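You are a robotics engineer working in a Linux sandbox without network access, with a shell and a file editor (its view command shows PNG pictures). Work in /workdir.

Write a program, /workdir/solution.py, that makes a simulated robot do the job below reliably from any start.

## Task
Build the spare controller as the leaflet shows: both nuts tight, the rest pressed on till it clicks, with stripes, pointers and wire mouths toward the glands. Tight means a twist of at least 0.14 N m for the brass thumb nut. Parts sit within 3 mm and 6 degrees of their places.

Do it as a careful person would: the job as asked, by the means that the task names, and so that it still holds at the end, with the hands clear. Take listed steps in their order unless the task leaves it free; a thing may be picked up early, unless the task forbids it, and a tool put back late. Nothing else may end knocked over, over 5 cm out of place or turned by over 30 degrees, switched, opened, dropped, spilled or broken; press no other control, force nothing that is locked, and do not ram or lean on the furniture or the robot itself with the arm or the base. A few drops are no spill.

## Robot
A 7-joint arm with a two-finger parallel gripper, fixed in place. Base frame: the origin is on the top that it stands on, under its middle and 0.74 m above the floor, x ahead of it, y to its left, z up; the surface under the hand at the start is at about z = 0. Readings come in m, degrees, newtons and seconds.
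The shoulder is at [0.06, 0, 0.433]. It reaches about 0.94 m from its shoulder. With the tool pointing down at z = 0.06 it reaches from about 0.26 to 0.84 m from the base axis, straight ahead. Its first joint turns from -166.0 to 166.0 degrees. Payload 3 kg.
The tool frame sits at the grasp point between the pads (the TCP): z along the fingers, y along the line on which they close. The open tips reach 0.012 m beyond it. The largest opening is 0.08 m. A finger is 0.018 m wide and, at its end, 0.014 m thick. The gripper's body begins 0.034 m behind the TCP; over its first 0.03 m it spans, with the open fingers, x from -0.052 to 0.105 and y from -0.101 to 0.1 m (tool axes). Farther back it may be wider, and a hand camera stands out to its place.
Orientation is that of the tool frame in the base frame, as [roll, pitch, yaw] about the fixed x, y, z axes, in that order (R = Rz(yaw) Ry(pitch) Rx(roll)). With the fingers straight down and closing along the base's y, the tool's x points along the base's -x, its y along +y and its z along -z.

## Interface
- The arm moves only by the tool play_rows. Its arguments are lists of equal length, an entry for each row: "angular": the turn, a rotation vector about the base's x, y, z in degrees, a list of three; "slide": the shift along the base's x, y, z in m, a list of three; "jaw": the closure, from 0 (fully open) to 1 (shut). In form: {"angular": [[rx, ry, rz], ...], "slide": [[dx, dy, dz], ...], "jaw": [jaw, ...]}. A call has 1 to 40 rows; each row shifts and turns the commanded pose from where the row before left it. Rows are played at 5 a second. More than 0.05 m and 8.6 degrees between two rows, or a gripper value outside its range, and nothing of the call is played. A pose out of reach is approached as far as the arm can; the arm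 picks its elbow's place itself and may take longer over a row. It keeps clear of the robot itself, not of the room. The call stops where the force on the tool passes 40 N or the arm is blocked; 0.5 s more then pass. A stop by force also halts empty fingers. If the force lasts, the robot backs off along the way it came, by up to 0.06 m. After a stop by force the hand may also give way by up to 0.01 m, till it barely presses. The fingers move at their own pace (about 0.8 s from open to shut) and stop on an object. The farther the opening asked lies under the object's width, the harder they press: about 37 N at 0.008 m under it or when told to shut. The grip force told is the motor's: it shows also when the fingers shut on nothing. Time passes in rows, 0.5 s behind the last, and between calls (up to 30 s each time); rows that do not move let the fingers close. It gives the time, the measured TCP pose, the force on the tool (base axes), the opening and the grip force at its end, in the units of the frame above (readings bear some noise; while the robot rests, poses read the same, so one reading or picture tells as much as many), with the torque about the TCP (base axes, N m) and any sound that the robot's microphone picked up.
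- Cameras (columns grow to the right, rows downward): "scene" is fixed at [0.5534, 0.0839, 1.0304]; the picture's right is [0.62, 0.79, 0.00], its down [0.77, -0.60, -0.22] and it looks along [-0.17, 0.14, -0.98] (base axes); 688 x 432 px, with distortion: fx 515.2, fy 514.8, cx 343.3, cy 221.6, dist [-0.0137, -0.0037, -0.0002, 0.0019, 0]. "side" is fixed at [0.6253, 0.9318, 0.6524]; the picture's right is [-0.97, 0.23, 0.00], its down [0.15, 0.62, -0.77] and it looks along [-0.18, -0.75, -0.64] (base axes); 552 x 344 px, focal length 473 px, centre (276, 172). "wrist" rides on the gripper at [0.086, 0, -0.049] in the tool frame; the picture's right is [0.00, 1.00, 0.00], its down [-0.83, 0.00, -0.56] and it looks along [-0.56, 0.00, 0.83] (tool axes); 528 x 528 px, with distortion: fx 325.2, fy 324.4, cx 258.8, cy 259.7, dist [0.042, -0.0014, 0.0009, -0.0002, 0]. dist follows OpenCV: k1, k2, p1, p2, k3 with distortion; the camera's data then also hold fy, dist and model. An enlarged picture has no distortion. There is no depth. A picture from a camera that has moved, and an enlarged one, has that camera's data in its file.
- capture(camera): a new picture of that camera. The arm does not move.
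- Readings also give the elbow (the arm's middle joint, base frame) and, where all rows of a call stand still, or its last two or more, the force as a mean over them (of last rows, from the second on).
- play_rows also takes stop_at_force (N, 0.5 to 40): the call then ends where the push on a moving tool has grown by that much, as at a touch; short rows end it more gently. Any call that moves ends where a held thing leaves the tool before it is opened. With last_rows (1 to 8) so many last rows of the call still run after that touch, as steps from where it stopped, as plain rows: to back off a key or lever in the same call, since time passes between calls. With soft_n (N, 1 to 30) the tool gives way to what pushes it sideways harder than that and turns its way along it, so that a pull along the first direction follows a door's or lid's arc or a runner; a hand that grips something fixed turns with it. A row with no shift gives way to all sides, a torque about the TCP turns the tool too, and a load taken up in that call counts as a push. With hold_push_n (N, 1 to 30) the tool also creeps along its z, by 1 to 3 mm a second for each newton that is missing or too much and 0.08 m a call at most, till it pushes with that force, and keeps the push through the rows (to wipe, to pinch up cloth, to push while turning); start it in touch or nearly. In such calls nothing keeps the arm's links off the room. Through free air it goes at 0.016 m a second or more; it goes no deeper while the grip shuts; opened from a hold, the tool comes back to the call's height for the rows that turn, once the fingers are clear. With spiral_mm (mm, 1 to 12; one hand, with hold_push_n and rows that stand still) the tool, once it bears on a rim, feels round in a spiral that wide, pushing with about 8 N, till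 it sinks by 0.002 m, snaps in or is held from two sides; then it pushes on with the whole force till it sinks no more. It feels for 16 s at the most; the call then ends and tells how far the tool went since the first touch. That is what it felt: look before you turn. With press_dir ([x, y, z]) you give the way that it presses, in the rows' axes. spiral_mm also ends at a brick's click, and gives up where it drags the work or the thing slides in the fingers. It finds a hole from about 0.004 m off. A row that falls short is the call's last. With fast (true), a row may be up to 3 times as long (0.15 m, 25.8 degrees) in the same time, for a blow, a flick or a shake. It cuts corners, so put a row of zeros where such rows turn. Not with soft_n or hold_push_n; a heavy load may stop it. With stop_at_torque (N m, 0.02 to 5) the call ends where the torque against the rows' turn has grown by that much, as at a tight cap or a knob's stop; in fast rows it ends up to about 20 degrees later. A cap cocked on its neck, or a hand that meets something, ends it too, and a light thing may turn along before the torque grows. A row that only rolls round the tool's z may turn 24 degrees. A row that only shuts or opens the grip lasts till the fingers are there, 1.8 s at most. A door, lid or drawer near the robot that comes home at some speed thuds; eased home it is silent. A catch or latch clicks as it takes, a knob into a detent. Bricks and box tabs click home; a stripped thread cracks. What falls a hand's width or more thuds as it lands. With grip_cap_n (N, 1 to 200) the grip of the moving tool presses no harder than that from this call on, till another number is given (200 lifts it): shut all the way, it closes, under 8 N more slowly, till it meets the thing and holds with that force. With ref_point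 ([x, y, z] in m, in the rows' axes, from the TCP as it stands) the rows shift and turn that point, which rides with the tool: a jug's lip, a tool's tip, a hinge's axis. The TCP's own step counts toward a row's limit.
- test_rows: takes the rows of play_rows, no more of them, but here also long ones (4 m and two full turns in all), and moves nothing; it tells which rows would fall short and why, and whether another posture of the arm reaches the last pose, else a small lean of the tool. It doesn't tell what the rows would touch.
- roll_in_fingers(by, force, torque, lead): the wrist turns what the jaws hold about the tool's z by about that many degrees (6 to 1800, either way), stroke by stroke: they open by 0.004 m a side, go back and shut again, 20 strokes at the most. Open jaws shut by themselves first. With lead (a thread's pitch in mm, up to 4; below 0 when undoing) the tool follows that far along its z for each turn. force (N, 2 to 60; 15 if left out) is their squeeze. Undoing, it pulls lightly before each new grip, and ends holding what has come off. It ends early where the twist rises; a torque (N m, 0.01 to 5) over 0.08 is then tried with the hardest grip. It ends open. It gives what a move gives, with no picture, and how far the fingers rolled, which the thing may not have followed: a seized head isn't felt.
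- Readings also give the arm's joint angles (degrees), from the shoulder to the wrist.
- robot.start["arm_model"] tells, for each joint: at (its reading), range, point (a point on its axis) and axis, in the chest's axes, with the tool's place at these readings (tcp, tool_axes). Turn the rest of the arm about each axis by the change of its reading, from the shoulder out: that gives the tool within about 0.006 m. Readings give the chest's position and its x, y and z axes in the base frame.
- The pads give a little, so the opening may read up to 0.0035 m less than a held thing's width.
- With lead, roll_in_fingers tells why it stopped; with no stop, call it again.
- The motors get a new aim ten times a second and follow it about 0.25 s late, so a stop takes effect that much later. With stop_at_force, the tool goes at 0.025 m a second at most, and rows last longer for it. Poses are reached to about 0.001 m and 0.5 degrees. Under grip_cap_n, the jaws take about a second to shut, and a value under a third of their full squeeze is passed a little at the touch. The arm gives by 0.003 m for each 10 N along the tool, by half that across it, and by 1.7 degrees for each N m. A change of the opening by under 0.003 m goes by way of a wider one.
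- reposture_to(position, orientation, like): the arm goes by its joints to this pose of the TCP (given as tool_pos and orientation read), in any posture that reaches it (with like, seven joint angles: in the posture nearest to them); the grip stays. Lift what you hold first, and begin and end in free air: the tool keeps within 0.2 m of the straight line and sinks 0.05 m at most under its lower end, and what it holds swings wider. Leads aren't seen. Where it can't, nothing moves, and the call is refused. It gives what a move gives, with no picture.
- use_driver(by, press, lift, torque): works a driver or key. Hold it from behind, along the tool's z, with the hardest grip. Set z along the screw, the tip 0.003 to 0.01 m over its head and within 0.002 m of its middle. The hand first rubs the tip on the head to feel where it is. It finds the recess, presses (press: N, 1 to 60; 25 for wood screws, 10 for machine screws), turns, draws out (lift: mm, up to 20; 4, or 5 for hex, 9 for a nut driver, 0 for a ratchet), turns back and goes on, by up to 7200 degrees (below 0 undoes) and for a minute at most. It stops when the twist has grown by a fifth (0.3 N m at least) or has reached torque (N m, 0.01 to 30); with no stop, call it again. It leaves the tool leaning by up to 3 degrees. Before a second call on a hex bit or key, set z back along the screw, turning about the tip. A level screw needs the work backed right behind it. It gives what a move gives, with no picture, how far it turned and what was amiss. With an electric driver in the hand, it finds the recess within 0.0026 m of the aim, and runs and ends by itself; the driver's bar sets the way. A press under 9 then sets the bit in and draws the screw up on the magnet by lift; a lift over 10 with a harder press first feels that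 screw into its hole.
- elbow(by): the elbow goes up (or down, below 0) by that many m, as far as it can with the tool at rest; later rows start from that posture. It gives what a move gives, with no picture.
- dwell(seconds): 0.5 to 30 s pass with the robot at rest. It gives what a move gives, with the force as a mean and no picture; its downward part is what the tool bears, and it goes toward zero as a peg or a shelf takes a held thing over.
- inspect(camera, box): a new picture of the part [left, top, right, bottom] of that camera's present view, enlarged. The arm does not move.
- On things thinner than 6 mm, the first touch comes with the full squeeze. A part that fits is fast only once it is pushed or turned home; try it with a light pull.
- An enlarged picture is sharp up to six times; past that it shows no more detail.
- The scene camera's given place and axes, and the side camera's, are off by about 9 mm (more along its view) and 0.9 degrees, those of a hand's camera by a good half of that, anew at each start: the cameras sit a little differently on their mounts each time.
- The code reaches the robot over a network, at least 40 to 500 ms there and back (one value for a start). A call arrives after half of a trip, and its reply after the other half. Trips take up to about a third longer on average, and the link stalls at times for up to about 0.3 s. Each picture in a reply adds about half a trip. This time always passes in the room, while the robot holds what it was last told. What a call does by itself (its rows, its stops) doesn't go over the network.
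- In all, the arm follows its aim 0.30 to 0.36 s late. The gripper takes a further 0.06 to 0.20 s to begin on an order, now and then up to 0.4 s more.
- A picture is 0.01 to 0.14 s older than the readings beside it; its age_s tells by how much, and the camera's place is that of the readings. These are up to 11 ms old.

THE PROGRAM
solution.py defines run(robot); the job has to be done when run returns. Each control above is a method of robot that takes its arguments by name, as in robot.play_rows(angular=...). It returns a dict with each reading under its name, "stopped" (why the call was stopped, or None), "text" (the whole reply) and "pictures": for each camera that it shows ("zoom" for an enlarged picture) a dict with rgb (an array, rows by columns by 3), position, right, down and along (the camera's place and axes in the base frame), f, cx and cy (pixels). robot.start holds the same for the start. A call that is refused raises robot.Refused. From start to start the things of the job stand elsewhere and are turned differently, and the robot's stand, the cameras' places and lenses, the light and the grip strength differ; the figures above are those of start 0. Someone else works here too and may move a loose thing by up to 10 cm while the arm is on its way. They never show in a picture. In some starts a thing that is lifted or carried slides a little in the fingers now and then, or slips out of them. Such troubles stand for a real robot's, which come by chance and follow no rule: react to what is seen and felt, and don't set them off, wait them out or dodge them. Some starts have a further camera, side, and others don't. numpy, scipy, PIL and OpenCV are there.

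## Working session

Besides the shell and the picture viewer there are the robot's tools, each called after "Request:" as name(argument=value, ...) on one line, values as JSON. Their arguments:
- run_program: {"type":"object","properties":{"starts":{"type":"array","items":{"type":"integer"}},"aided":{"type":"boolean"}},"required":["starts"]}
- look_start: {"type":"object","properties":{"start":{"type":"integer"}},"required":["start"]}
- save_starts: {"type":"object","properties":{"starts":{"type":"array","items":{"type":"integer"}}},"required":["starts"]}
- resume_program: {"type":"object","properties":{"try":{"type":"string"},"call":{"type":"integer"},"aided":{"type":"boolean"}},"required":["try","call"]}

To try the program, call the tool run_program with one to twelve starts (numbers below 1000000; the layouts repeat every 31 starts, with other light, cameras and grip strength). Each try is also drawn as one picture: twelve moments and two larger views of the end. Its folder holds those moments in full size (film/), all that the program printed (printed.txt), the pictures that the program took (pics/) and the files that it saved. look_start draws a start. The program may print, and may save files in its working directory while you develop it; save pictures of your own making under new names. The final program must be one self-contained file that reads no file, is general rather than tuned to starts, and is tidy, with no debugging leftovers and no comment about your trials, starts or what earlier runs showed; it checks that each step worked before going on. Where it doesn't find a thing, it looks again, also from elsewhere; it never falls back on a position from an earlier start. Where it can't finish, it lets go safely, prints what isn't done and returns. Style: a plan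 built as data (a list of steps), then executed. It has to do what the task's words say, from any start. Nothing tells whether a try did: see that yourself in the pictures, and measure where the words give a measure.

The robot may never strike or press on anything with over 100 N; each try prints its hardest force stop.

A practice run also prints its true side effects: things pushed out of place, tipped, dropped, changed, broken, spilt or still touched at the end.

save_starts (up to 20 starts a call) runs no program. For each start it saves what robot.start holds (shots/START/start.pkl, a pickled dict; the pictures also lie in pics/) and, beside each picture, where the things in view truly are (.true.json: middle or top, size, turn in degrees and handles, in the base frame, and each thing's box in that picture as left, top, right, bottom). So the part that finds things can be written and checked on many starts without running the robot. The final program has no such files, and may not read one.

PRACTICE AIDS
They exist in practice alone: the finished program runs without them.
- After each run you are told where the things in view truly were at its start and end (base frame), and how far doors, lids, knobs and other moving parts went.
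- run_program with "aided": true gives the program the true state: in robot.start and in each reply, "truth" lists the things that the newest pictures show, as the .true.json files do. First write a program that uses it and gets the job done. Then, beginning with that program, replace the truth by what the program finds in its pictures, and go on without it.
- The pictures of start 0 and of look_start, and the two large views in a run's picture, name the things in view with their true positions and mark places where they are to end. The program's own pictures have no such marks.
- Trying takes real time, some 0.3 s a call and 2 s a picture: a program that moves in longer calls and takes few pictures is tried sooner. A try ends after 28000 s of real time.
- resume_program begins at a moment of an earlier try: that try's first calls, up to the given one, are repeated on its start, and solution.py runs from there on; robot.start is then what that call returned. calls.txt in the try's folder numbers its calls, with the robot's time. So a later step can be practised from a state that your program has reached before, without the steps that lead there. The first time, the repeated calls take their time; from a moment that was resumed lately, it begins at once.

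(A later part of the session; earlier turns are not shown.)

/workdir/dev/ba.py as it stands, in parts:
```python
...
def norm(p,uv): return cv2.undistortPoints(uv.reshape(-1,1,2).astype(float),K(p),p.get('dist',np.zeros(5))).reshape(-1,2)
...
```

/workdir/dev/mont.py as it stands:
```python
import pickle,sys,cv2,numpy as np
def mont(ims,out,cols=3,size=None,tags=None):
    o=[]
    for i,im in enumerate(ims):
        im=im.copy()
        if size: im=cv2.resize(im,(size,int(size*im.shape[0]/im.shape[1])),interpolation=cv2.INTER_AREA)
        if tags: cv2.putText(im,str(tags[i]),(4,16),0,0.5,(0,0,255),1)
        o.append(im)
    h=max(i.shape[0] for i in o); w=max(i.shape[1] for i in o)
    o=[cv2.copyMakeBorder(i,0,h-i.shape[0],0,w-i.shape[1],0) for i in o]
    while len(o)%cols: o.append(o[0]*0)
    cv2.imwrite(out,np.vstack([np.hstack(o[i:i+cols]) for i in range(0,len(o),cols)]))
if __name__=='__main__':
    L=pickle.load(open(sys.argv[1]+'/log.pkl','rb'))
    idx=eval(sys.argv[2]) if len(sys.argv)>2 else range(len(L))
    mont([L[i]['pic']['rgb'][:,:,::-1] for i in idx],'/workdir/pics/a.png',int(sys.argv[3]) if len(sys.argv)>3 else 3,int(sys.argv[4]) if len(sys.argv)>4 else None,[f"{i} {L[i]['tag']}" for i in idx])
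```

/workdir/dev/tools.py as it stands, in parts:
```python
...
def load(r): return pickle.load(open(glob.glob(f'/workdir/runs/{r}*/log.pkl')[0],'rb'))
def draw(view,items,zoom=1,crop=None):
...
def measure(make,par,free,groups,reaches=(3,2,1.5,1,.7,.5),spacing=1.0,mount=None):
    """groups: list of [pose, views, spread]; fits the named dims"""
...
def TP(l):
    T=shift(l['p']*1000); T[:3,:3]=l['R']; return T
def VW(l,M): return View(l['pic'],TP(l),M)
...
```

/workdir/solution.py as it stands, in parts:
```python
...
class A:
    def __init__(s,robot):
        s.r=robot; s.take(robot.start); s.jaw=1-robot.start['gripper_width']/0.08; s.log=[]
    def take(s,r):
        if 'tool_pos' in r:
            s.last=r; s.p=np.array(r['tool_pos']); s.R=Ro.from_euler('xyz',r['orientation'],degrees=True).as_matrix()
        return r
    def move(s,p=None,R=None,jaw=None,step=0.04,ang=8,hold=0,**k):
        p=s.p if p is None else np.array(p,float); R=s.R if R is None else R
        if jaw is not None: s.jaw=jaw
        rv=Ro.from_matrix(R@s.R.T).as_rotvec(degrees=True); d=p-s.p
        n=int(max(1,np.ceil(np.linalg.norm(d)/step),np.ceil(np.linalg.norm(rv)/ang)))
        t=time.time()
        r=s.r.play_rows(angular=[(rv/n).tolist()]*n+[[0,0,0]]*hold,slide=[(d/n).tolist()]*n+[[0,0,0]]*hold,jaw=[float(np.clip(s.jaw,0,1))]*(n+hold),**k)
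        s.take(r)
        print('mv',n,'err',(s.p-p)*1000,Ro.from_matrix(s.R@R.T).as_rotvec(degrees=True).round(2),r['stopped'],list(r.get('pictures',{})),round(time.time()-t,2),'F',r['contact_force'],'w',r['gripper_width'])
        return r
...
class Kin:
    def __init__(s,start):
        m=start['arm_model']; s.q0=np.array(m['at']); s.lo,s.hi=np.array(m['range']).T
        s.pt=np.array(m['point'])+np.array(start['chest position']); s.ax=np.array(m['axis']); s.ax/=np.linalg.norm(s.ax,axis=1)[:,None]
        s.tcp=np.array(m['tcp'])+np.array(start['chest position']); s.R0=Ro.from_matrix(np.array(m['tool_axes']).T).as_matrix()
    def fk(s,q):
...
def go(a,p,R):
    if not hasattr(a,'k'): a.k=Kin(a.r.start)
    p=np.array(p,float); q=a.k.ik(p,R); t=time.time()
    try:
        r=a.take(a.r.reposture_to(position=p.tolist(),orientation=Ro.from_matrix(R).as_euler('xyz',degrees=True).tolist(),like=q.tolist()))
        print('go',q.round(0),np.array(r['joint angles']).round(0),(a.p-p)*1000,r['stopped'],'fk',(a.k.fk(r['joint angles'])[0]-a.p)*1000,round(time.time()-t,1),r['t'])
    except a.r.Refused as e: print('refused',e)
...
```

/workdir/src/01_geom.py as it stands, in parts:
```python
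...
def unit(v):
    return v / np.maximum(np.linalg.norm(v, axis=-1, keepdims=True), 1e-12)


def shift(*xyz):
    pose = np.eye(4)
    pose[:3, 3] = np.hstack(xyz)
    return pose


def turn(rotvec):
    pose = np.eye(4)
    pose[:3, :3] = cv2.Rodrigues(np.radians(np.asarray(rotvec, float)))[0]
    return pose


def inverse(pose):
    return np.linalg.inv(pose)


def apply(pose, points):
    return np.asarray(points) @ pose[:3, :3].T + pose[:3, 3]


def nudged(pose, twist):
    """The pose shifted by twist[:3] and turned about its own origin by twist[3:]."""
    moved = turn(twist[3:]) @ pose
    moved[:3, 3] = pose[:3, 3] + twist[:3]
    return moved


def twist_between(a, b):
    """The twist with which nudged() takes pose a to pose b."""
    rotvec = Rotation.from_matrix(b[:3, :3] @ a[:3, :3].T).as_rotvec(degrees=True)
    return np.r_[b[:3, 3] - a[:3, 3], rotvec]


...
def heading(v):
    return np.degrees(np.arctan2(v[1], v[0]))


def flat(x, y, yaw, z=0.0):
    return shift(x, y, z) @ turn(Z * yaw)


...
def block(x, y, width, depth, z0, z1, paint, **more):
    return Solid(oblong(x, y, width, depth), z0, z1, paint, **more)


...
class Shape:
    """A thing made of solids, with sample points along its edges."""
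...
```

View /workdir/pics/a.png

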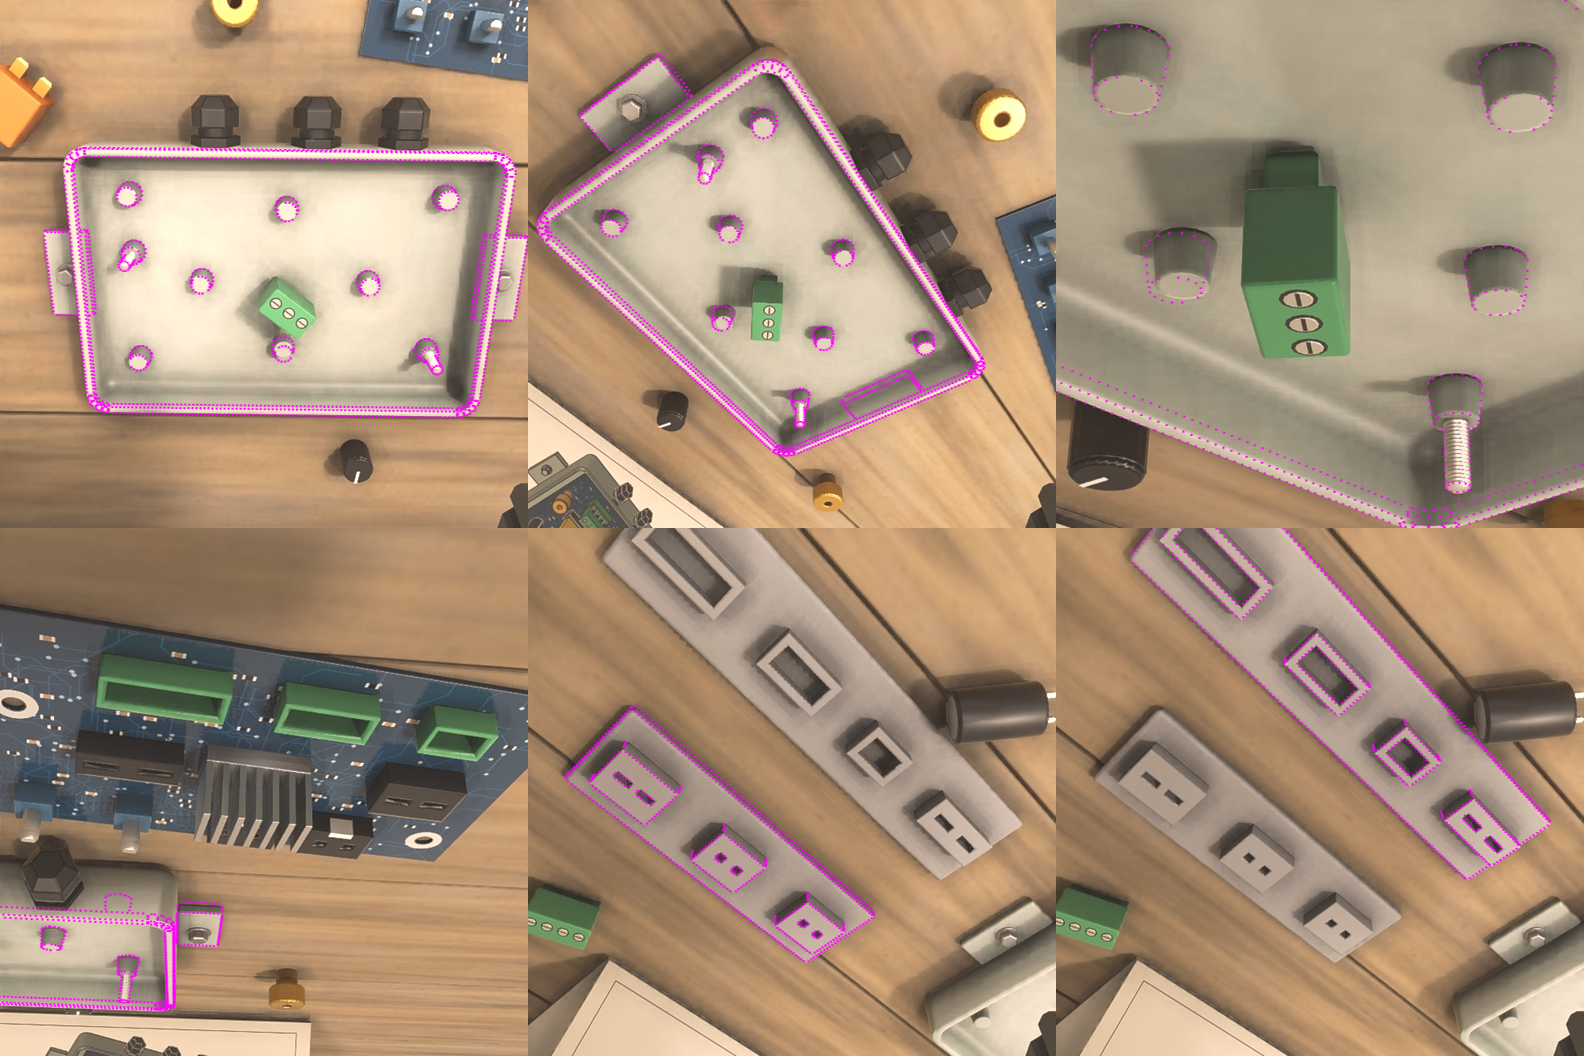

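```bash
cd /workdir; cat > dev/x1.py <<'E'
import pickle,time
np.set_printoptions(precision=2,suppress=True,linewidth=200)
DOWN=turn(Y*180)
class Kin:
    def __init__(s,m):
        s.q0=np.array(m['at']); s.lo,s.hi=np.array(m['range']).T
        s.pt=np.array(m['point'])*1000+[0,0,433]; s.ax=unit(np.array(m['axis']))
        s.T=shift(np.array(m['tcp'])*1000+[0,0,433]); s.T[:3,:3]=Rotation.from_matrix(np.array(m['tool_axes']).T).as_matrix()
    def fk(s,q):
        T=np.eye(4);P=[];Ax=[]
        for i in range(7):
            P.append(apply(T,s.pt[i]));Ax.append(T[:3,:3]@s.ax[i])
            T=T@shift(s.pt[i])@turn(s.ax[i]*(q[i]-s.q0[i]))@shift(-s.pt[i])
        return T@s.T,np.array(P),np.array(Ax)
    def ik(s,G):
        best=None
        for q7 in (-160,-45,70):
          q=np.array([heading(G[:3,3]),20,0,120,0,45,q7],float)
          for it in range(60):
            T,P,Ax=s.fk(q); e=twist_between(T,G)*([.001]*3+[.3/57.3]*3)
            J=np.vstack([np.cross(Ax,T[:3,3]-P).T/1000,0.3*Ax.T]); Ji=J.T@np.linalg.inv(J@J.T+1e-4*np.eye(6))
            g=np.zeros(7);g[2]=-0.3*np.radians(q[2]); dq=Ji@e+(np.eye(7)-Ji@J)@g
            q=np.clip(q+np.degrees(dq)*min(1,0.4/max(1e-9,abs(dq).max())),s.lo+3,s.hi-3)
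          c=np.linalg.norm(e)*1000+abs(q[2])*0.01+abs(q[4])*0.01
          if best is None or c<best[0]: best=(c,q)
        return best[1]
AM={'at': [30.2, 3.24, 0.91, 134.49, -0.08, 42.27, 31.18], 'range': [[-164.0, 164.0], [-99.0, 99.0], [-164.0, 164.0], [6.0, 174.0], [-164.0, 164.0], [-33.0, 179.0], [-209.0, 119.0]], 'point': [[0.06, 0.0, 0.0], [0.06, 0.0, 0.0], [0.0755, 0.009, 0.3155], [0.146, 0.0515, 0.3109], [0.4193, 0.2167, 0.0822], [0.4193, 0.2167, 0.0822], [0.4946, 0.2622, -0.0248]], 'axis': [[0.0, 0.0, 1.0], [-0.503, 0.8643, 0.0], [0.0489, 0.0285, 0.9984], [-0.5166, 0.8562, 0.0009], [0.5755, 0.348, -0.74], [-0.5175, 0.8557, 0.0], [0.0, 0.0, -1.0]], 'tcp': [0.4946, 0.2622, -0.1248], 'tool_axes': [[-1.0, 0.0003, 0.0], [0.0003, 1.0, 0.0], [0.0, 0.0, -1.0]]}
class A:
    def __init__(s,robot):
        s.r=robot; s.take(robot.start); s.jaw=1-robot.start['gripper_width']/0.08; s.log=[]; s.k=Kin(AM)
    def take(s,r):
        if 'tool_pos' in r:
            s.last=r; s.T=shift(np.array(r['tool_pos'])*1000); s.T[:3,:3]=Rotation.from_euler('xyz',r['orientation'],degrees=True).as_matrix()
        return r
    def show(s,tag,r,G=None):
        extra=[l for l in r['text'].split('\n') if l.split(':')[0] not in('t','tool_pos','orientation','contact_force','ft_torque','gripper_width','grasp_force','joint angles','elbow','chest position','chest axes',"joints allow a turn about the tool's z of")]
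        print(tag,r['t'],s.T[:3,3],'' if G is None else twist_between(G,s.T).round(1),'F',r['contact_force'],r['ft_torque'],'w',r['gripper_width'],r['grasp_force'],extra or '')
    def path(s,Gs,w=None,step=30,ang=8,hold=0,tag='mv',**k):
        if w is not None: s.jaw=float(np.clip(1-w/80,0,1))
        rows=[];T=s.T
        for G in Gs:
            d=twist_between(T,G); n=int(max(1,np.ceil(np.linalg.norm(d[:3])/step),np.ceil(np.linalg.norm(d[3:])/ang))); rows+=[d/n]*n; T=G
        rows=np.array(rows+[np.zeros(6)]*hold)
        r=s.take(s.r.play_rows(angular=rows[:,3:].tolist(),slide=(rows[:,:3]/1000).tolist(),jaw=[s.jaw]*len(rows),**k)); s.show(tag,r,G); return r
    def move(s,G,**k): return s.path([G],**k)
    def by(s,*d,**k): return s.path([shift(*d)@s.T],**k)
    def grip(s,w,n=1,**k):
        s.jaw=float(np.clip(1-w/80,0,1)); r=s.take(s.r.play_rows(angular=[[0,0,0]]*n,slide=[[0,0,0]]*n,jaw=[s.jaw]*n,**k)); s.show('grip',r); return r
    def go(s,G):
        q=s.k.ik(G); r=s.take(s.r.reposture_to(position=(G[:3,3]/1000).tolist(),orientation=Rotation.from_matrix(G[:3,:3]).as_euler('xyz',degrees=True).tolist(),like=q.tolist())); s.show('go',r,G)
    def pic(s,tag,box=None,camera='wrist'):
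        r=s.r.capture(camera=camera) if box is None else s.r.inspect(camera=camera,box=box)
        p=list(r['pictures'].values())[0]
        s.log.append(dict(tag=tag,pic=p,p=s.T[:3,3]/1000,R=s.T[:3,:3].copy(),w=s.last['gripper_width'],truth=r.get('truth')))
        pickle.dump(s.log,open('log.pkl','wb'))
        for t in r.get('truth') or []:
            if 'centre' in t and np.linalg.norm(np.array(t['centre'])*1000-s.T[:3,3])<35: print('   ',tag,t['name'],apply(inverse(s.T),np.array(t['centre'])*1000),t['centre'],t['yaw'],t['tilt'])
    def hand(s,tag): s.pic(tag,[160,290,360,490])
    def side(s,tag,half=45):
        c=s.r.start['pictures']['side'] if 'side' in s.r.start['pictures'] else None
        P=np.array([0.6253, 0.9318, 0.6524])*1000; R=np.array([[-0.9727,0.2322,0],[0.149,0.624,-0.767],[-0.1781,-0.7461,-0.6416]])
        d=R@(s.T[:3,3]-P); u=276+472.6*d[0]/d[2]; v=172+472.6*d[1]/d[2]; h=472.6*half/d[2]
        s.pic(tag,[int(u-h),int(v-h),int(u+h),int(v+h)],'side')
CASE=flat(548.05,215.68,-134.92)
def at(x,y,z,yaw,tilt=0): return flat(x,y,yaw,z)@turn(Y*tilt)@DOWN
E
cat > mk <<'E'
#!/bin/sh
cat src/01_geom.py dev/x1.py - > solution.py
E
chmod +x mk; ./mk <<'E'
def run(robot):
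    a=A(robot)
    a.move(at(430,250,100,0),step=45)
    a.grip(80); a.grip(80)
    a.grip(0)
    a.move(at(370,270,20,0),hold=2)
    a.by(0,0,-15,step=2,stop_at_force=3)
    a.grip(0,3)
    a.by(0,0,-2,step=1); a.grip(0,3)
    a.by(0,0,60,w=40)
    # relay: origin (404.4,198.4,9), axis toward -y; pins toward +y
    Rl=shift(404.5,198.5,9)@turn(Z*3.3)@turn(X*90)
    c=apply(Rl,[0,0,13])
    G=at(c[0],c[1],12.5,93.3)
    a.go(shift(0,0,60)@G)
    a.move(G,hold=1)
    a.grip(0,1,grip_cap_n=5)
    a.by(0,0,50); a.hand('relay held')
    # tool +x (camera side) holds the relay's top end.  Use the gland-side wall's right part of the case
    # case frame: wall at y=-65, x=65 ; tool x -> case +y
    def C(x,y,z,tilt=0): return CASE@at(x,y,z,-90,tilt)
    a.go(C(65,-75,70))
    a.move(C(65,-74,38),hold=1); a.side('s')
    for y,z in((-74,32),(-75,28),(-75,24),(-75,20)):
        a.move(C(65,y,z),step=2,hold=1); a.hand('piv')
    a.by(0,0,50); a.hand('after'); a.side('s')
E
```

```text
(no output)
```

Request:
run_program(starts=[0], aided=true)

```text
start 0: the program ran to its end; ended at 36 s after 29 calls; force stops 1, the hardest at 40 N; side effects: none; picture: runs/008_start0/film.png
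truly, at the start (base frame, m): circuit board middle [0.531, 0.401, 0.013], turned -143.0 degrees; capacitor middle [0.373, -0.146, 0.011], turned 50.0 degrees; capacitor middle [0.348, 0.112, 0.011], turned 8.0 degrees; relay middle [0.405, 0.19, 0.009], turned -177.0 degrees; blade fuse middle [0.279, 0.218, 0.004], turned 96.0 degrees; two-way terminal plug middle [0.251, 0.062, 0.012], turned 76.0 degrees; three-way terminal plug middle [0.554, 0.211, 0.02], turned 6.0 degrees; four-way terminal plug middle [0.457, -0.082, 0.012], turned 66.0 degrees; control knob middle [0.421, 0.335, 0.009], turned -123.0 degrees; control knob middle [0.652, 0.17, 0.009], turned 37.0 degrees; brass thumb nut middle [0.445, 0.286, 0.01], turned 143.0 degrees; brass thumb nut middle [0.708, 0.276, 0.01], turned -28.0 degrees; leaflet middle [0.711, 0.016, 0.133], turned -134.0 degrees; long parts holder middle [0.35, 0.046, 0.007], turned -135.0 degrees; short parts holder middle [0.424, 0.0, 0.007], turned -135.0 degrees
truly, at the end (base frame, m): circuit board middle [0.531, 0.401, 0.013], turned -143.0 degrees; capacitor middle [0.373, -0.146, 0.011], turned 50.0 degrees; capacitor middle [0.348, 0.112, 0.011], turned 8.0 degrees; relay middle [0.405, 0.19, 0.009], turned -177.0 degrees; blade fuse middle [0.279, 0.218, 0.004], turned 96.0 degrees; two-way terminal plug middle [0.251, 0.062, 0.012], turned 76.0 degrees; three-way terminal plug middle [0.554, 0.211, 0.02], turned 6.0 degrees; four-way terminal plug middle [0.457, -0.082, 0.012], turned 66.0 degrees; control knob middle [0.421, 0.335, 0.009], turned -123.0 degrees; control knob middle [0.652, 0.17, 0.009], turned 37.0 degrees; brass thumb nut middle [0.445, 0.286, 0.01], turned 143.0 degrees; brass thumb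 nut middle [0.708, 0.276, 0.01], turned -28.0 degrees; long parts holder middle [0.35, 0.046, 0.007], turned -135.0 degrees; short parts holder middle [0.424, 0.0, 0.007], turned -135.0 degrees; leaflet middle [0.711, 0.016, 0.133], turned -134.0 degrees
9.4 [370.5 272.1  12.3] [0.5 0.7 5.9 0.  0.  0. ] F [0.4, -0.8, 0.4] [0.01, 0.01, 0.02] w 0.0001 28.8 ["stopped in row 7: the force on the tool changed by as much as was asked; the commanded pose now lies on the row's line, as far along as the tool got"]
grip 10.8 [370.4 272.1  12.3]  F [0.6, 0.2, -0.1] [0.03, -0.03, 0.01] w 0.0001 29.1 ['mean force: [0.25, 0.37, 0.13]']
mv 12.0 [370.4 272.1  12.3] [0. 0. 2. 0. 0. 0.] F [-1.1, -1.7, 6.0] [-0.03, 0.04, 0.0] w 0.0001 28.7 
grip 13.3 [370.4 272.1  12.3]  F [-0.8, -2.2, 6.2] [0.0, 0.0, -0.01] w 0.0001 28.2 ['mean force: [-1.16, -1.25, 5.95]']
mv 14.5 [370.2 273.9  68.9] [-0.2  1.8 -3.4  0.   0.   0. ] F [0.5, 0.1, -0.3] [-0.02, -0.01, -0.04] w 0.0401 0.1 
go 18.0 [405.2 185.3  72.6] [-0.  -0.2  0.1  0.1  0.   0. ] F [-0.5, -0.7, 0.0] [0.01, 0.01, 0.03] w 0.0401 0.1 
mv 19.3 [406.6 185.9  38.3] [ 1.4  0.4 25.8  0.1 -0.1 -0.1] F [-0.9, -1.4, 2.2] [0.02, -0.1, -0.01] w 0.0398 0.0 ['stops so far: 1, the hardest at 40 N', 'stopped in row 4: the force on the tool passed its limit at 40 N (the readings are from after the stop); the commanded pose is now the measured one']
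grip 22.9 [406.2 185.6  38.1]  F [0.3, 0.3, -0.3] [0.0, -0.01, 0.04] w 0.0 10.3 ['mean force: [-0.18, 0.06, 0.36]', 'stops so far: 1, the hardest at 40 N']
mv 24.0 [405.9 185.6  88.9] [-0.3  0.   0.8 -0.1 -0.  -0. ] F [0.7, -1.0, -0.6] [0.02, 0.0, -0.01] w 0.0 10.6 ['stops so far: 1, the hardest at 40 N']
go 26.5 [449.1 222.8  70. ] [ 0.1  0.2  0.  -0.   0.1 -0.1] F [-0.5, -1.1, 0.2] [-0.06, -0.02, 0.03] w 0.0 9.8 ['stops so far: 1, the hardest at 40 N']
mv 27.9 [448.9 222.2  37.5] [-0.9  0.3 -0.5 -0.   0.1 -0.1] F [-1.0, 0.0, -0.2] [-0.01, 0.01, -0.01] w 0.0 10.2 ['stops so far: 1, the hardest at 40 N']
mv 29.6 [449.6 221.8  33.7] [-0.2 -0.1  1.7 -0.1  0.1 -0.1] F [-1.9, 1.7, 1.6] [-0.02, 0.0, -0.01] w 0.0 10.6 ['stops so far: 1, the hardest at 40 N']
mv 31.3 [450.  222.2  26.7] [ 1.  -0.4 -1.3  0.1 -0.4  0.2] F [-0.5, -0.4, 0.0] [0.0, -0.01, 0.01] w 0.0 10.5 ['stops so far: 1, the hardest at 40 N']
mv 32.8 [448.9 223.5  23.9] [-0.1  0.9 -0.1  0.  -0.4  0.2] F [0.8, -1.4, -0.9] [-0.01, 0.01, -0.01] w 0.0 10.5 ['stops so far: 1, the hardest at 40 N']
mv 34.4 [449.3 222.   20. ] [ 0.3 -0.6  0.  -0.1  0.2 -0.3] F [-0.9, 0.2, 0.4] [-0.01, -0.01, -0.01] w 0.0 10.5 ['stops so far: 1, the hardest at 40 N']
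mv 35.8 [448.4 221.1  70.4] [-0.9 -0.9  0.4  0.1 -0.1 -0. ] F [-1.1, -0.3, 0.0] [0.02, -0.02, 0.0] w 0.0 10.3 ['stops so far: 1, the hardest at 40 N']
```

```bash
cd /workdir; head -7 runs/008_start0/printed.txt | cut -c1-170
python3 - <<'E'
s=open('dev/x1.py').read()
s=s.replace("s.log=[]; s.k","s.C=s.T; s.log=[]; s.k").replace("rows=[];T=s.T","rows=[];T=s.C")
s=s.replace("s.show(tag,r,G); return r","s.show(tag,r,G); s.C=s.T if r['stopped'] else G; return r").replace("shift(*d)@s.T]","shift(*d)@s.C]").replace("s.show('go',r,G)","s.show('go',r,G); s.C=G")
s=s.replace("'chest axes',","'chest axes','stops so far',")
open('dev/x1.py','w').write(s)
E
./mk <<'E'
def run(robot):
    a=A(robot)
    def C(x,y,z,tilt=0): return CASE@at(x,y,z,-90,tilt)
    # capacitor at (373,-146), axis (pins -> top) heading 50-90
    ax=turn(Z*50)[:3,:3]@[0,-1,0]
    c=np.array([373,-146,11])+ax*3.7
    G=at(c[0],c[1],13,heading(ax)+180)
    a.go(shift(0,0,80)@G); a.grip(34)
    a.move(G,hold=1)
    a.grip(0,1,grip_cap_n=3)
    a.by(0,0,80); a.hand('held')
    a.go(C(62,-78,90))
    a.move(C(62,-77,42),hold=1); a.side('s')
    for y,z in((-77,35),(-77.5,30),(-77.5,25),(-77,20)):
        a.move(C(62,y,z),step=2,hold=1); a.hand('piv')
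    a.by(0,0,50); a.hand('after'); a.side('s')
E
```

```text
mv 1.8 [429.8 247.8  99.6] [-0.2 -2.2 -0.4 -0.   0.   0. ] F [0.6, -0.4, -0.5] [-0.01, 0.0, 0.01] w 0.08 0.0 
grip 2.7 [429.6 247.8  99.3]  F [0.1, -0.8, -0.2] [0.02, -0.03, -0.01] w 0.08 0.0 ['mean force: [-0.09, 0.19, 0.2]']
grip 3.7 [429.6 247.8  99.3]  F [0.5, -0.2, -0.5] [-0.01, -0.01, 0.04] w 0.08 0.0 ['mean force: [-0.12, 0.03, -0.21]']
grip 5.5 [429.6 247.8  99.3]  F [0.4, -0.3, 0.4] [0.0, 0.02, 0.0] w 0.0001 28.8 ['mean force: [-0.02, 0.07, -0.07]']
mv 7.4 [370.  271.4  21.4] [ 0.   1.4  1.4 -0.   0.   0. ] F [0.3, -1.0, -0.3] [0.02, -0.01, -0.01] w 0.0001 28.4 ['mean force: [0.07, -0.03, -0.48]']
mv 9.4 [370.5 272.1  12.3] [0.5 0.7 5.9 0.  0.  0. ] F [0.4, -0.8, 0.4] [0.01, 0.01, 0.02] w 0.0001 28.8 ["stopped in row 7: the force on the tool changed by as much as w
grip 10.8 [370.4 272.1  12.3]  F [0.6, 0.2, -0.1] [0.03, -0.03, 0.01] w 0.0001 29.1 ['mean force: [0.25, 0.37, 0.13]']
```

Request:
run_program(starts=[0], aided=true)

```text
start 0: the program ran to its end; ended at 25 s after 20 calls; force stops 1, the hardest at 44 N; side effects: sc cap0 is still touched; picture: runs/009_start0/film.png
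truly, at the start (base frame, m): circuit board middle [0.531, 0.401, 0.013], turned -143.0 degrees; capacitor middle [0.373, -0.146, 0.011], turned 50.0 degrees; capacitor middle [0.348, 0.112, 0.011], turned 8.0 degrees; relay middle [0.405, 0.19, 0.009], turned -177.0 degrees; blade fuse middle [0.279, 0.218, 0.004], turned 96.0 degrees; two-way terminal plug middle [0.251, 0.062, 0.012], turned 76.0 degrees; three-way terminal plug middle [0.554, 0.211, 0.02], turned 6.0 degrees; four-way terminal plug middle [0.457, -0.082, 0.012], turned 66.0 degrees; control knob middle [0.421, 0.335, 0.009], turned -123.0 degrees; control knob middle [0.652, 0.17, 0.009], turned 37.0 degrees; brass thumb nut middle [0.445, 0.286, 0.01], turned 143.0 degrees; brass thumb nut middle [0.708, 0.276, 0.01], turned -28.0 degrees; leaflet middle [0.711, 0.016, 0.133], turned -134.0 degrees; long parts holder middle [0.35, 0.046, 0.007], turned -135.0 degrees; short parts holder middle [0.424, 0.0, 0.007], turned -135.0 degrees
truly, at the end (base frame, m): circuit board middle [0.531, 0.401, 0.013], turned -143.0 degrees; capacitor middle [0.446, 0.231, 0.082], turned 56.0 degrees; capacitor middle [0.348, 0.112, 0.011], turned 8.0 degrees; relay middle [0.405, 0.19, 0.009], turned -177.0 degrees; blade fuse middle [0.279, 0.218, 0.004], turned 96.0 degrees; two-way terminal plug middle [0.251, 0.062, 0.012], turned 76.0 degrees; three-way terminal plug middle [0.554, 0.211, 0.02], turned 6.0 degrees; four-way terminal plug middle [0.457, -0.082, 0.012], turned 66.0 degrees; control knob middle [0.421, 0.335, 0.009], turned -123.0 degrees; control knob middle [0.652, 0.17, 0.009], turned 37.0 degrees; brass thumb nut middle [0.445, 0.286, 0.01], turned 143.0 degrees; brass thumb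 nut middle [0.708, 0.276, 0.01], turned -28.0 degrees; long parts holder middle [0.35, 0.046, 0.007], turned -135.0 degrees; short parts holder middle [0.424, 0.0, 0.007], turned -135.0 degrees; leaflet middle [0.711, 0.016, 0.133], turned -134.0 degrees
go 5.7 [ 375.7 -148.8   92.9] [-0.1 -0.4 -0.1 -0.1 -0.3  0. ] F [-0.4, 0.0, 0.3] [0.0, 0.01, 0.04] w 0.08 0.1 
grip 7.3 [ 375.6 -148.8   92.6]  F [0.4, -0.7, -0.4] [-0.04, 0.02, -0.01] w 0.0335 0.1 ['mean force: [0.02, -0.03, 0.06]']
mv 8.9 [ 376.5 -149.    12.4] [ 0.7 -0.6 -0.6  0.1  0.1  0. ] F [-0.2, 1.0, 0.1] [0.01, -0.01, 0.02] w 0.0335 0.0 
grip 11.7 [ 376.4 -149.    12.4]  F [0.6, 0.2, 0.3] [0.02, 0.01, -0.04] w 0.021 4.3 ['mean force: [0.07, -0.06, 0.06]']
mv 13.1 [ 376.1 -148.1   92.2] [ 0.3  0.3 -0.8  0.1  0.2  0. ] F [0.5, 0.6, -0.9] [0.02, -0.05, -0.01] w 0.021 4.3 
    held capacitor [-4.36 -0.38  1.22] [0.373, -0.145, 0.091] 50.0 90
go 15.9 [449.3 227.   89.9] [ 0.3  0.1 -0.1 -0.1 -0.1  0.4] F [0.7, -0.9, 0.0] [0.03, 0.01, -0.02] w 0.021 4.2 
mv 17.2 [450.  226.5  41.4] [ 0.3  0.4 -0.6 -0.1 -0.1 -0.1] F [0.3, 0.5, -0.6] [0.0, -0.03, 0.01] w 0.021 4.4 
    s capacitor [-3.89  0.35  1.39] [0.447, 0.229, 0.04] 45.0 90
mv 19.1 [449.4 226.4  35.5] [-0.3  0.3  0.5 -0.1 -0.2 -0.1] F [-1.9, 0.8, 3.2] [-0.03, -0.02, 0.01] w 0.021 4.1 
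    piv capacitor [-4.95 -0.14  1.48] [0.446, 0.23, 0.034] 53.0 82
mv 20.8 [449.4 226.5  35.1] [ 0.  -0.   5.1  0.1 -0.6 -0.2] F [-4.1, -3.3, 13.5] [0.03, -0.21, 0.0] w 0.021 3.1 
    piv capacitor [-4.89 -0.05  1.07] [0.446, 0.23, 0.034] 54.0 80
mv 22.5 [449.5 226.7  34.7] [ 0.1  0.2  9.7  0.3 -1.1 -0.2] F [-10.4, -5.6, 28.5] [0.14, -0.45, -0.02] w 0.0209 4.2 
    piv capacitor [-4.82  0.16  0.65] [0.446, 0.23, 0.034] 55.0 80
mv 23.9 [449.4 226.6  34.6] [-0.3  0.5 14.6  0.5 -1.5 -0.2] F [0.5, -0.3, 1.0] [0.0, -0.05, -0.02] w 0.0212 4.2 ['stopped in row 4: the force on the tool passed its limit at 44 N (the readings are from after the stop); the commanded pose is now the measured one']
    piv capacitor [-4.83  0.05  1.54] [0.446, 0.23, 0.033] 56.0 79
mv 25.2 [448.9 227.7  83.3] [-0.5  1.1 -1.3 -0.1  0.1 -0. ] F [-0.6, 0.8, -1.0] [0.02, 0.01, 0.0] w 0.0212 4.5 
    after capacitor [-4.4  -0.25  1.25] [0.446, 0.231, 0.082] 56.0 79
    s capacitor [-4.4  -0.25  1.25] [0.446, 0.231, 0.082] 56.0 79
```

```bash
cd /workdir; python3 dev/mont.py runs/009_start0 "[0,1,2,5,6,7]" 3 440
```

```text
(no output)
```

View /workdir/pics/a.png

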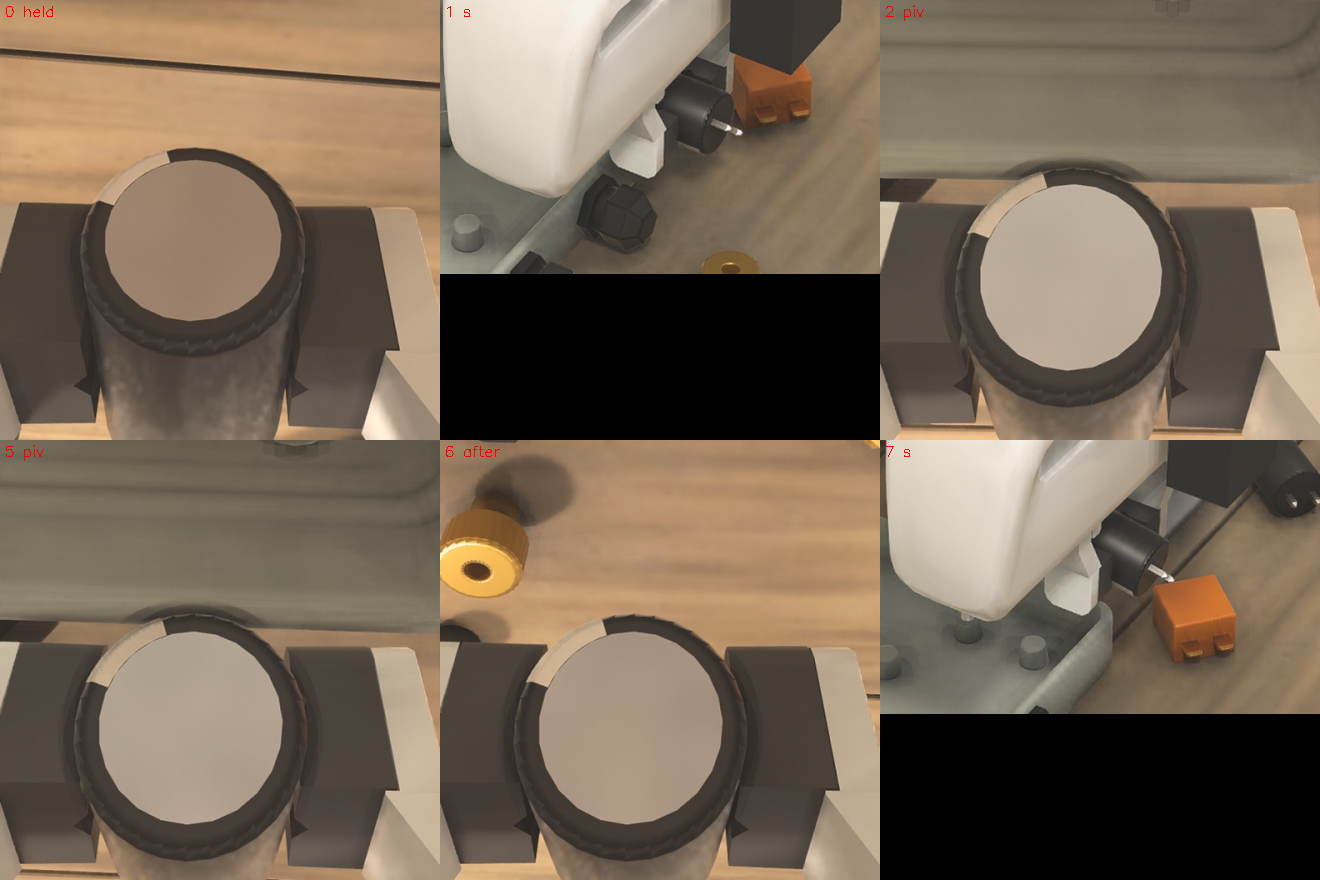

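```bash
cd /workdir; ./mk <<'E'
def run(robot):
    a=A(robot)
    def C(x,y,z,tilt=0): return CASE@at(x,y,z,-90,tilt)
    ax=turn(Z*50)[:3,:3]@[0,-1,0]
    c=np.array([373,-146,11])+ax*1
    G=at(c[0],c[1],13,heading(ax)+180)
    a.go(shift(0,0,80)@G); a.grip(34)
    a.move(G,hold=1)
    a.grip(0,1,grip_cap_n=3)
    a.by(0,0,80); a.hand('held')
    a.go(C(74,-78,90))
    a.move(C(74,-77,42),hold=1)
    for y,z in((-77,33),(-77,29),(-77,25),(-77,21)):
        a.move(C(74,y,z),step=2,hold=1); a.hand('piv')
    a.move(C(74,-76,21),step=2,hold=1); a.hand('piv')
    a.by(0,0,50); a.hand('after'); a.side('s')
    G=at(380,290,60,30)
    a.move(G)
    for i in range(5):
        a.move(nudged(a.C,twist_between(a.T,G))); print(twist_between(G,a.T))
    G=shift(0,0,-10)@G
    a.by(0,0,-10,step=2); print(twist_between(G,a.T))
    for d in (.3,.3,.3,-.3,-.3,-.3,-.3): a.by(d,0,0)
E
```

```text
(no output)
```

Request:
run_program(starts=[0], aided=true)

```text
start 0: the program ran to its end; ended at 44 s after 35 calls; force stops 0; side effects: sc cap0 is still touched; picture: runs/010_start0/film.png
truly, at the start (base frame, m): circuit board middle [0.531, 0.401, 0.013], turned -143.0 degrees; capacitor middle [0.373, -0.146, 0.011], turned 50.0 degrees; capacitor middle [0.348, 0.112, 0.011], turned 8.0 degrees; relay middle [0.405, 0.19, 0.009], turned -177.0 degrees; blade fuse middle [0.279, 0.218, 0.004], turned 96.0 degrees; two-way terminal plug middle [0.251, 0.062, 0.012], turned 76.0 degrees; three-way terminal plug middle [0.554, 0.211, 0.02], turned 6.0 degrees; four-way terminal plug middle [0.457, -0.082, 0.012], turned 66.0 degrees; control knob middle [0.421, 0.335, 0.009], turned -123.0 degrees; control knob middle [0.652, 0.17, 0.009], turned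 37.0 degrees; brass thumb nut middle [0.445, 0.286, 0.01], turned 143.0 degrees; brass thumb nut middle [0.708, 0.276, 0.01], turned -28.0 degrees; leaflet middle [0.711, 0.016, 0.133], turned -134.0 degrees; long parts holder middle [0.35, 0.046, 0.007], turned -135.0 degrees; short parts holder middle [0.424, 0.0, 0.007], turned -135.0 degrees
truly, at the end (base frame, m): circuit board middle [0.531, 0.401, 0.013], turned -143.0 degrees; capacitor middle [0.384, 0.293, 0.052], turned -23.0 degrees; capacitor middle [0.348, 0.112, 0.011], turned 8.0 degrees; relay middle [0.405, 0.19, 0.009], turned -177.0 degrees; blade fuse middle [0.279, 0.218, 0.004], turned 96.0 degrees; two-way terminal plug middle [0.251, 0.062, 0.012], turned 76.0 degrees; three-way terminal plug middle [0.554, 0.211, 0.02], turned 6.0 degrees; four-way terminal plug middle [0.457, -0.082, 0.012], turned 66.0 degrees; control knob middle [0.421, 0.335, 0.009], turned -123.0 degrees; control knob middle [0.652, 0.17, 0.009], turned 37.0 degrees; brass thumb nut middle [0.445, 0.286, 0.01], turned 143.0 degrees; brass thumb nut middle [0.708, 0.276, 0.01], turned -28.0 degrees; long parts holder middle [0.35, 0.046, 0.007], turned -135.0 degrees; short parts holder middle [0.424, 0.0, 0.007], turned -135.0 degrees; leaflet middle [0.711, 0.016, 0.133], turned -134.0 degrees
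11 5.2 
    piv capacitor [-4.38 -0.01 -1.32] [0.438, 0.221, 0.027] 76.0 54
mv 23.7 [441.  218.   21.2] [-0.3  0.3  0.2 -0.2 -0.1  0.1] F [-1.2, 1.1, 3.2] [-0.01, -0.03, -0.01] w 0.0211 4.1 
    piv capacitor [-4.24 -0.01 -1.81] [0.438, 0.221, 0.023] 82.0 42
mv 25.0 [441.  217.9  21.2] [-1.   1.   0.2 -0.1 -0.   0.2] F [-2.7, 2.7, 0.0] [0.0, -0.01, 0.0] w 0.0211 4.8 
    piv capacitor [-4.31 -0.09 -1.81] [0.438, 0.221, 0.023] 82.0 42
mv 26.3 [441.5 216.5  70.8] [-0.5 -0.4 -0.2 -0.1 -0.   0.1] F [0.6, -0.5, -0.8] [-0.01, 0.04, -0.02] w 0.0211 4.7 
    after capacitor [-4.95 -0.02 -1.21] [0.438, 0.22, 0.072] 82.0 42
    s capacitor [-4.95 -0.02 -1.21] [0.438, 0.22, 0.072] 82.0 42
mv 30.2 [380.8 290.1  59.4] [ 0.8  0.1 -0.6  0.1 -0.2  0.3] F [0.0, -0.8, -0.2] [-0.01, 0.05, 0.02] w 0.0211 4.2 
mv 31.2 [379.1 289.8  60.5] [-0.1 -0.1 -0.1  0.1 -0.3  0. ] F [0.5, 0.2, -0.2] [0.02, -0.01, -0.02] w 0.0211 4.7 
[-0.9  -0.2   0.5   0.05 -0.09 -0.3 ]
mv 32.1 [380.3 289.9  59.3] [ 0.2 -0.2 -0.8 -0.2 -0.  -0.3] F [-0.7, 0.0, -0.5] [-0.02, 0.05, 0.0] w 0.0211 4.9 
[ 0.3  -0.1  -0.7  -0.37  0.25 -0.3 ]
mv 33.1 [379.9 289.1  60.4] [ 0.1 -1.1 -0.4 -0.2 -0.1 -0.1] F [0.2, 0.4, -0.4] [-0.01, -0.01, 0.02] w 0.0211 4.4 
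[-0.1  -0.9   0.4   0.05 -0.09  0.2 ]
mv 34.1 [380.6 289.9  60.1] [ 0.7 -1.2 -0.3 -0.1 -0.2  0.1] F [-0.2, -1.1, -0.2] [0.0, 0.02, -0.04] w 0.0211 4.3 
[ 0.6  -0.1   0.1   0.05 -0.09  0.2 ]
mv 35.1 [379.9 290.5  59.8] [ 0.6 -0.7 -0.5  0.1 -0.  -0.1] F [0.0, 0.3, -0.2] [-0.02, -0.02, 0.01] w 0.0211 4.4 
[-0.1   0.5  -0.2   0.26  0.15 -0.2 ]
mv 36.8 [379.8 290.6  49.6] [ 0.5 -0.6 -0.7  0.1 -0.1 -0.1] F [0.0, 1.0, -0.5] [-0.03, -0.04, -0.04] w 0.0211 4.7 
[-0.2   0.6  -0.4   0.17  0.1  -0.2 ]
mv 37.8 [379.8 290.6  49.6] [ 0.2 -0.6 -0.7  0.1 -0.1 -0.1] F [0.7, 0.1, 0.5] [-0.02, 0.01, -0.03] w 0.0211 4.3 
mv 38.8 [381.  291.   49.6] [ 1.1 -0.2 -0.7  0.1 -0.1  0. ] F [-1.1, 1.3, -0.1] [-0.01, 0.03, 0.03] w 0.0211 4.3 
mv 39.7 [380.8 290.5  50.5] [ 0.6 -0.7  0.2  0.1 -0.1  0. ] F [0.5, -0.8, -0.4] [-0.01, 0.0, -0.02] w 0.0211 4.3 
mv 40.7 [380.8 290.4  50.5] [ 0.9 -0.8  0.2  0.1 -0.1  0. ] F [-0.8, 1.1, 0.5] [0.0, -0.01, 0.04] w 0.0211 4.4 
mv 41.7 [380.8 290.4  50.5] [ 1.2 -0.8  0.2  0.1 -0.1  0. ] F [-0.2, -0.3, 0.1] [0.0, 0.0, 0.0] w 0.0211 4.1 
mv 42.6 [379.5 290.6  50.2] [ 0.2 -0.6 -0.1  0.1 -0.1 -0.1] F [0.1, 0.6, 0.2] [0.02, 0.0, -0.01] w 0.0211 4.3 
mv 43.6 [379.5 290.6  50.1] [ 0.5 -0.6 -0.2  0.1 -0.1  0. ] F [-0.4, -0.2, 0.3] [0.02, 0.01, 0.01] w 0.0211 4.5
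```

```bash
cd /workdir; cat > dev/m4.py <<'E'
from tools import *
L=load('007');L9=load('009');L10=load('010')
M=np.load('dev/M0t.npy')
def fing(p):
    g=G(p); S=[]
    for s in(-1,1):
        S+=[block(g.x,s*(g.w/2+g.o+g.t/2)+g.y,g.W,g.t,g.z0,g.z1,'k'),block(g.x,s*(g.w/2+g.o+g.t+g.t2/2)+g.y,g.W2,g.t2,g.z2,g.z3,'k')]
    return S
ims=[]
for l in (L[24],L[21],L[20],L9[6]):
    P=dict(w=l['w']*1000,x=0,y=0,o=0,t=9.5,W=18,z0=-8,z1=10,t2=5,W2=18.5,z2=-8,z3=10)
    v=VW(l,M); Gr=[[TP(l),[v],(1e-3,)*6]]
    P=measure(fing,P,['y','o','t','z0','z1','t2','z2','z3'],Gr,(3,2,1.5,1,.7,.5),.5); ims.append(draw(v,[(Shape(fing(P),1),TP(l))]))
ims+=[l['pic']['rgb'][:,:,::-1] for l in (L10[4],L10[7])]
mont(ims,'pics/a.png',3)
E
python3 dev/m4.py | grep -v pose
```

```text
y=0.31 o=-0.00 t=9.47 z0=-5.30 z1=10.03 t2=4.61? z2=-7.99? z3=9.79? support 0.36
y=0.24 o=0.18 t=9.36 z0=-5.19 z1=10.18 t2=4.79 z2=-4.86? z3=9.85 support 0.2
y=0.26 o=0.42 t=9.16 z0=-5.20 z1=10.08 t2=4.84 z2=-8.00? z3=9.91? support 0.21
y=0.32 o=0.01 t=9.44 z0=-5.29 z1=10.03 t2=4.79 z2=-8.00? z3=9.94? support 0.3
```

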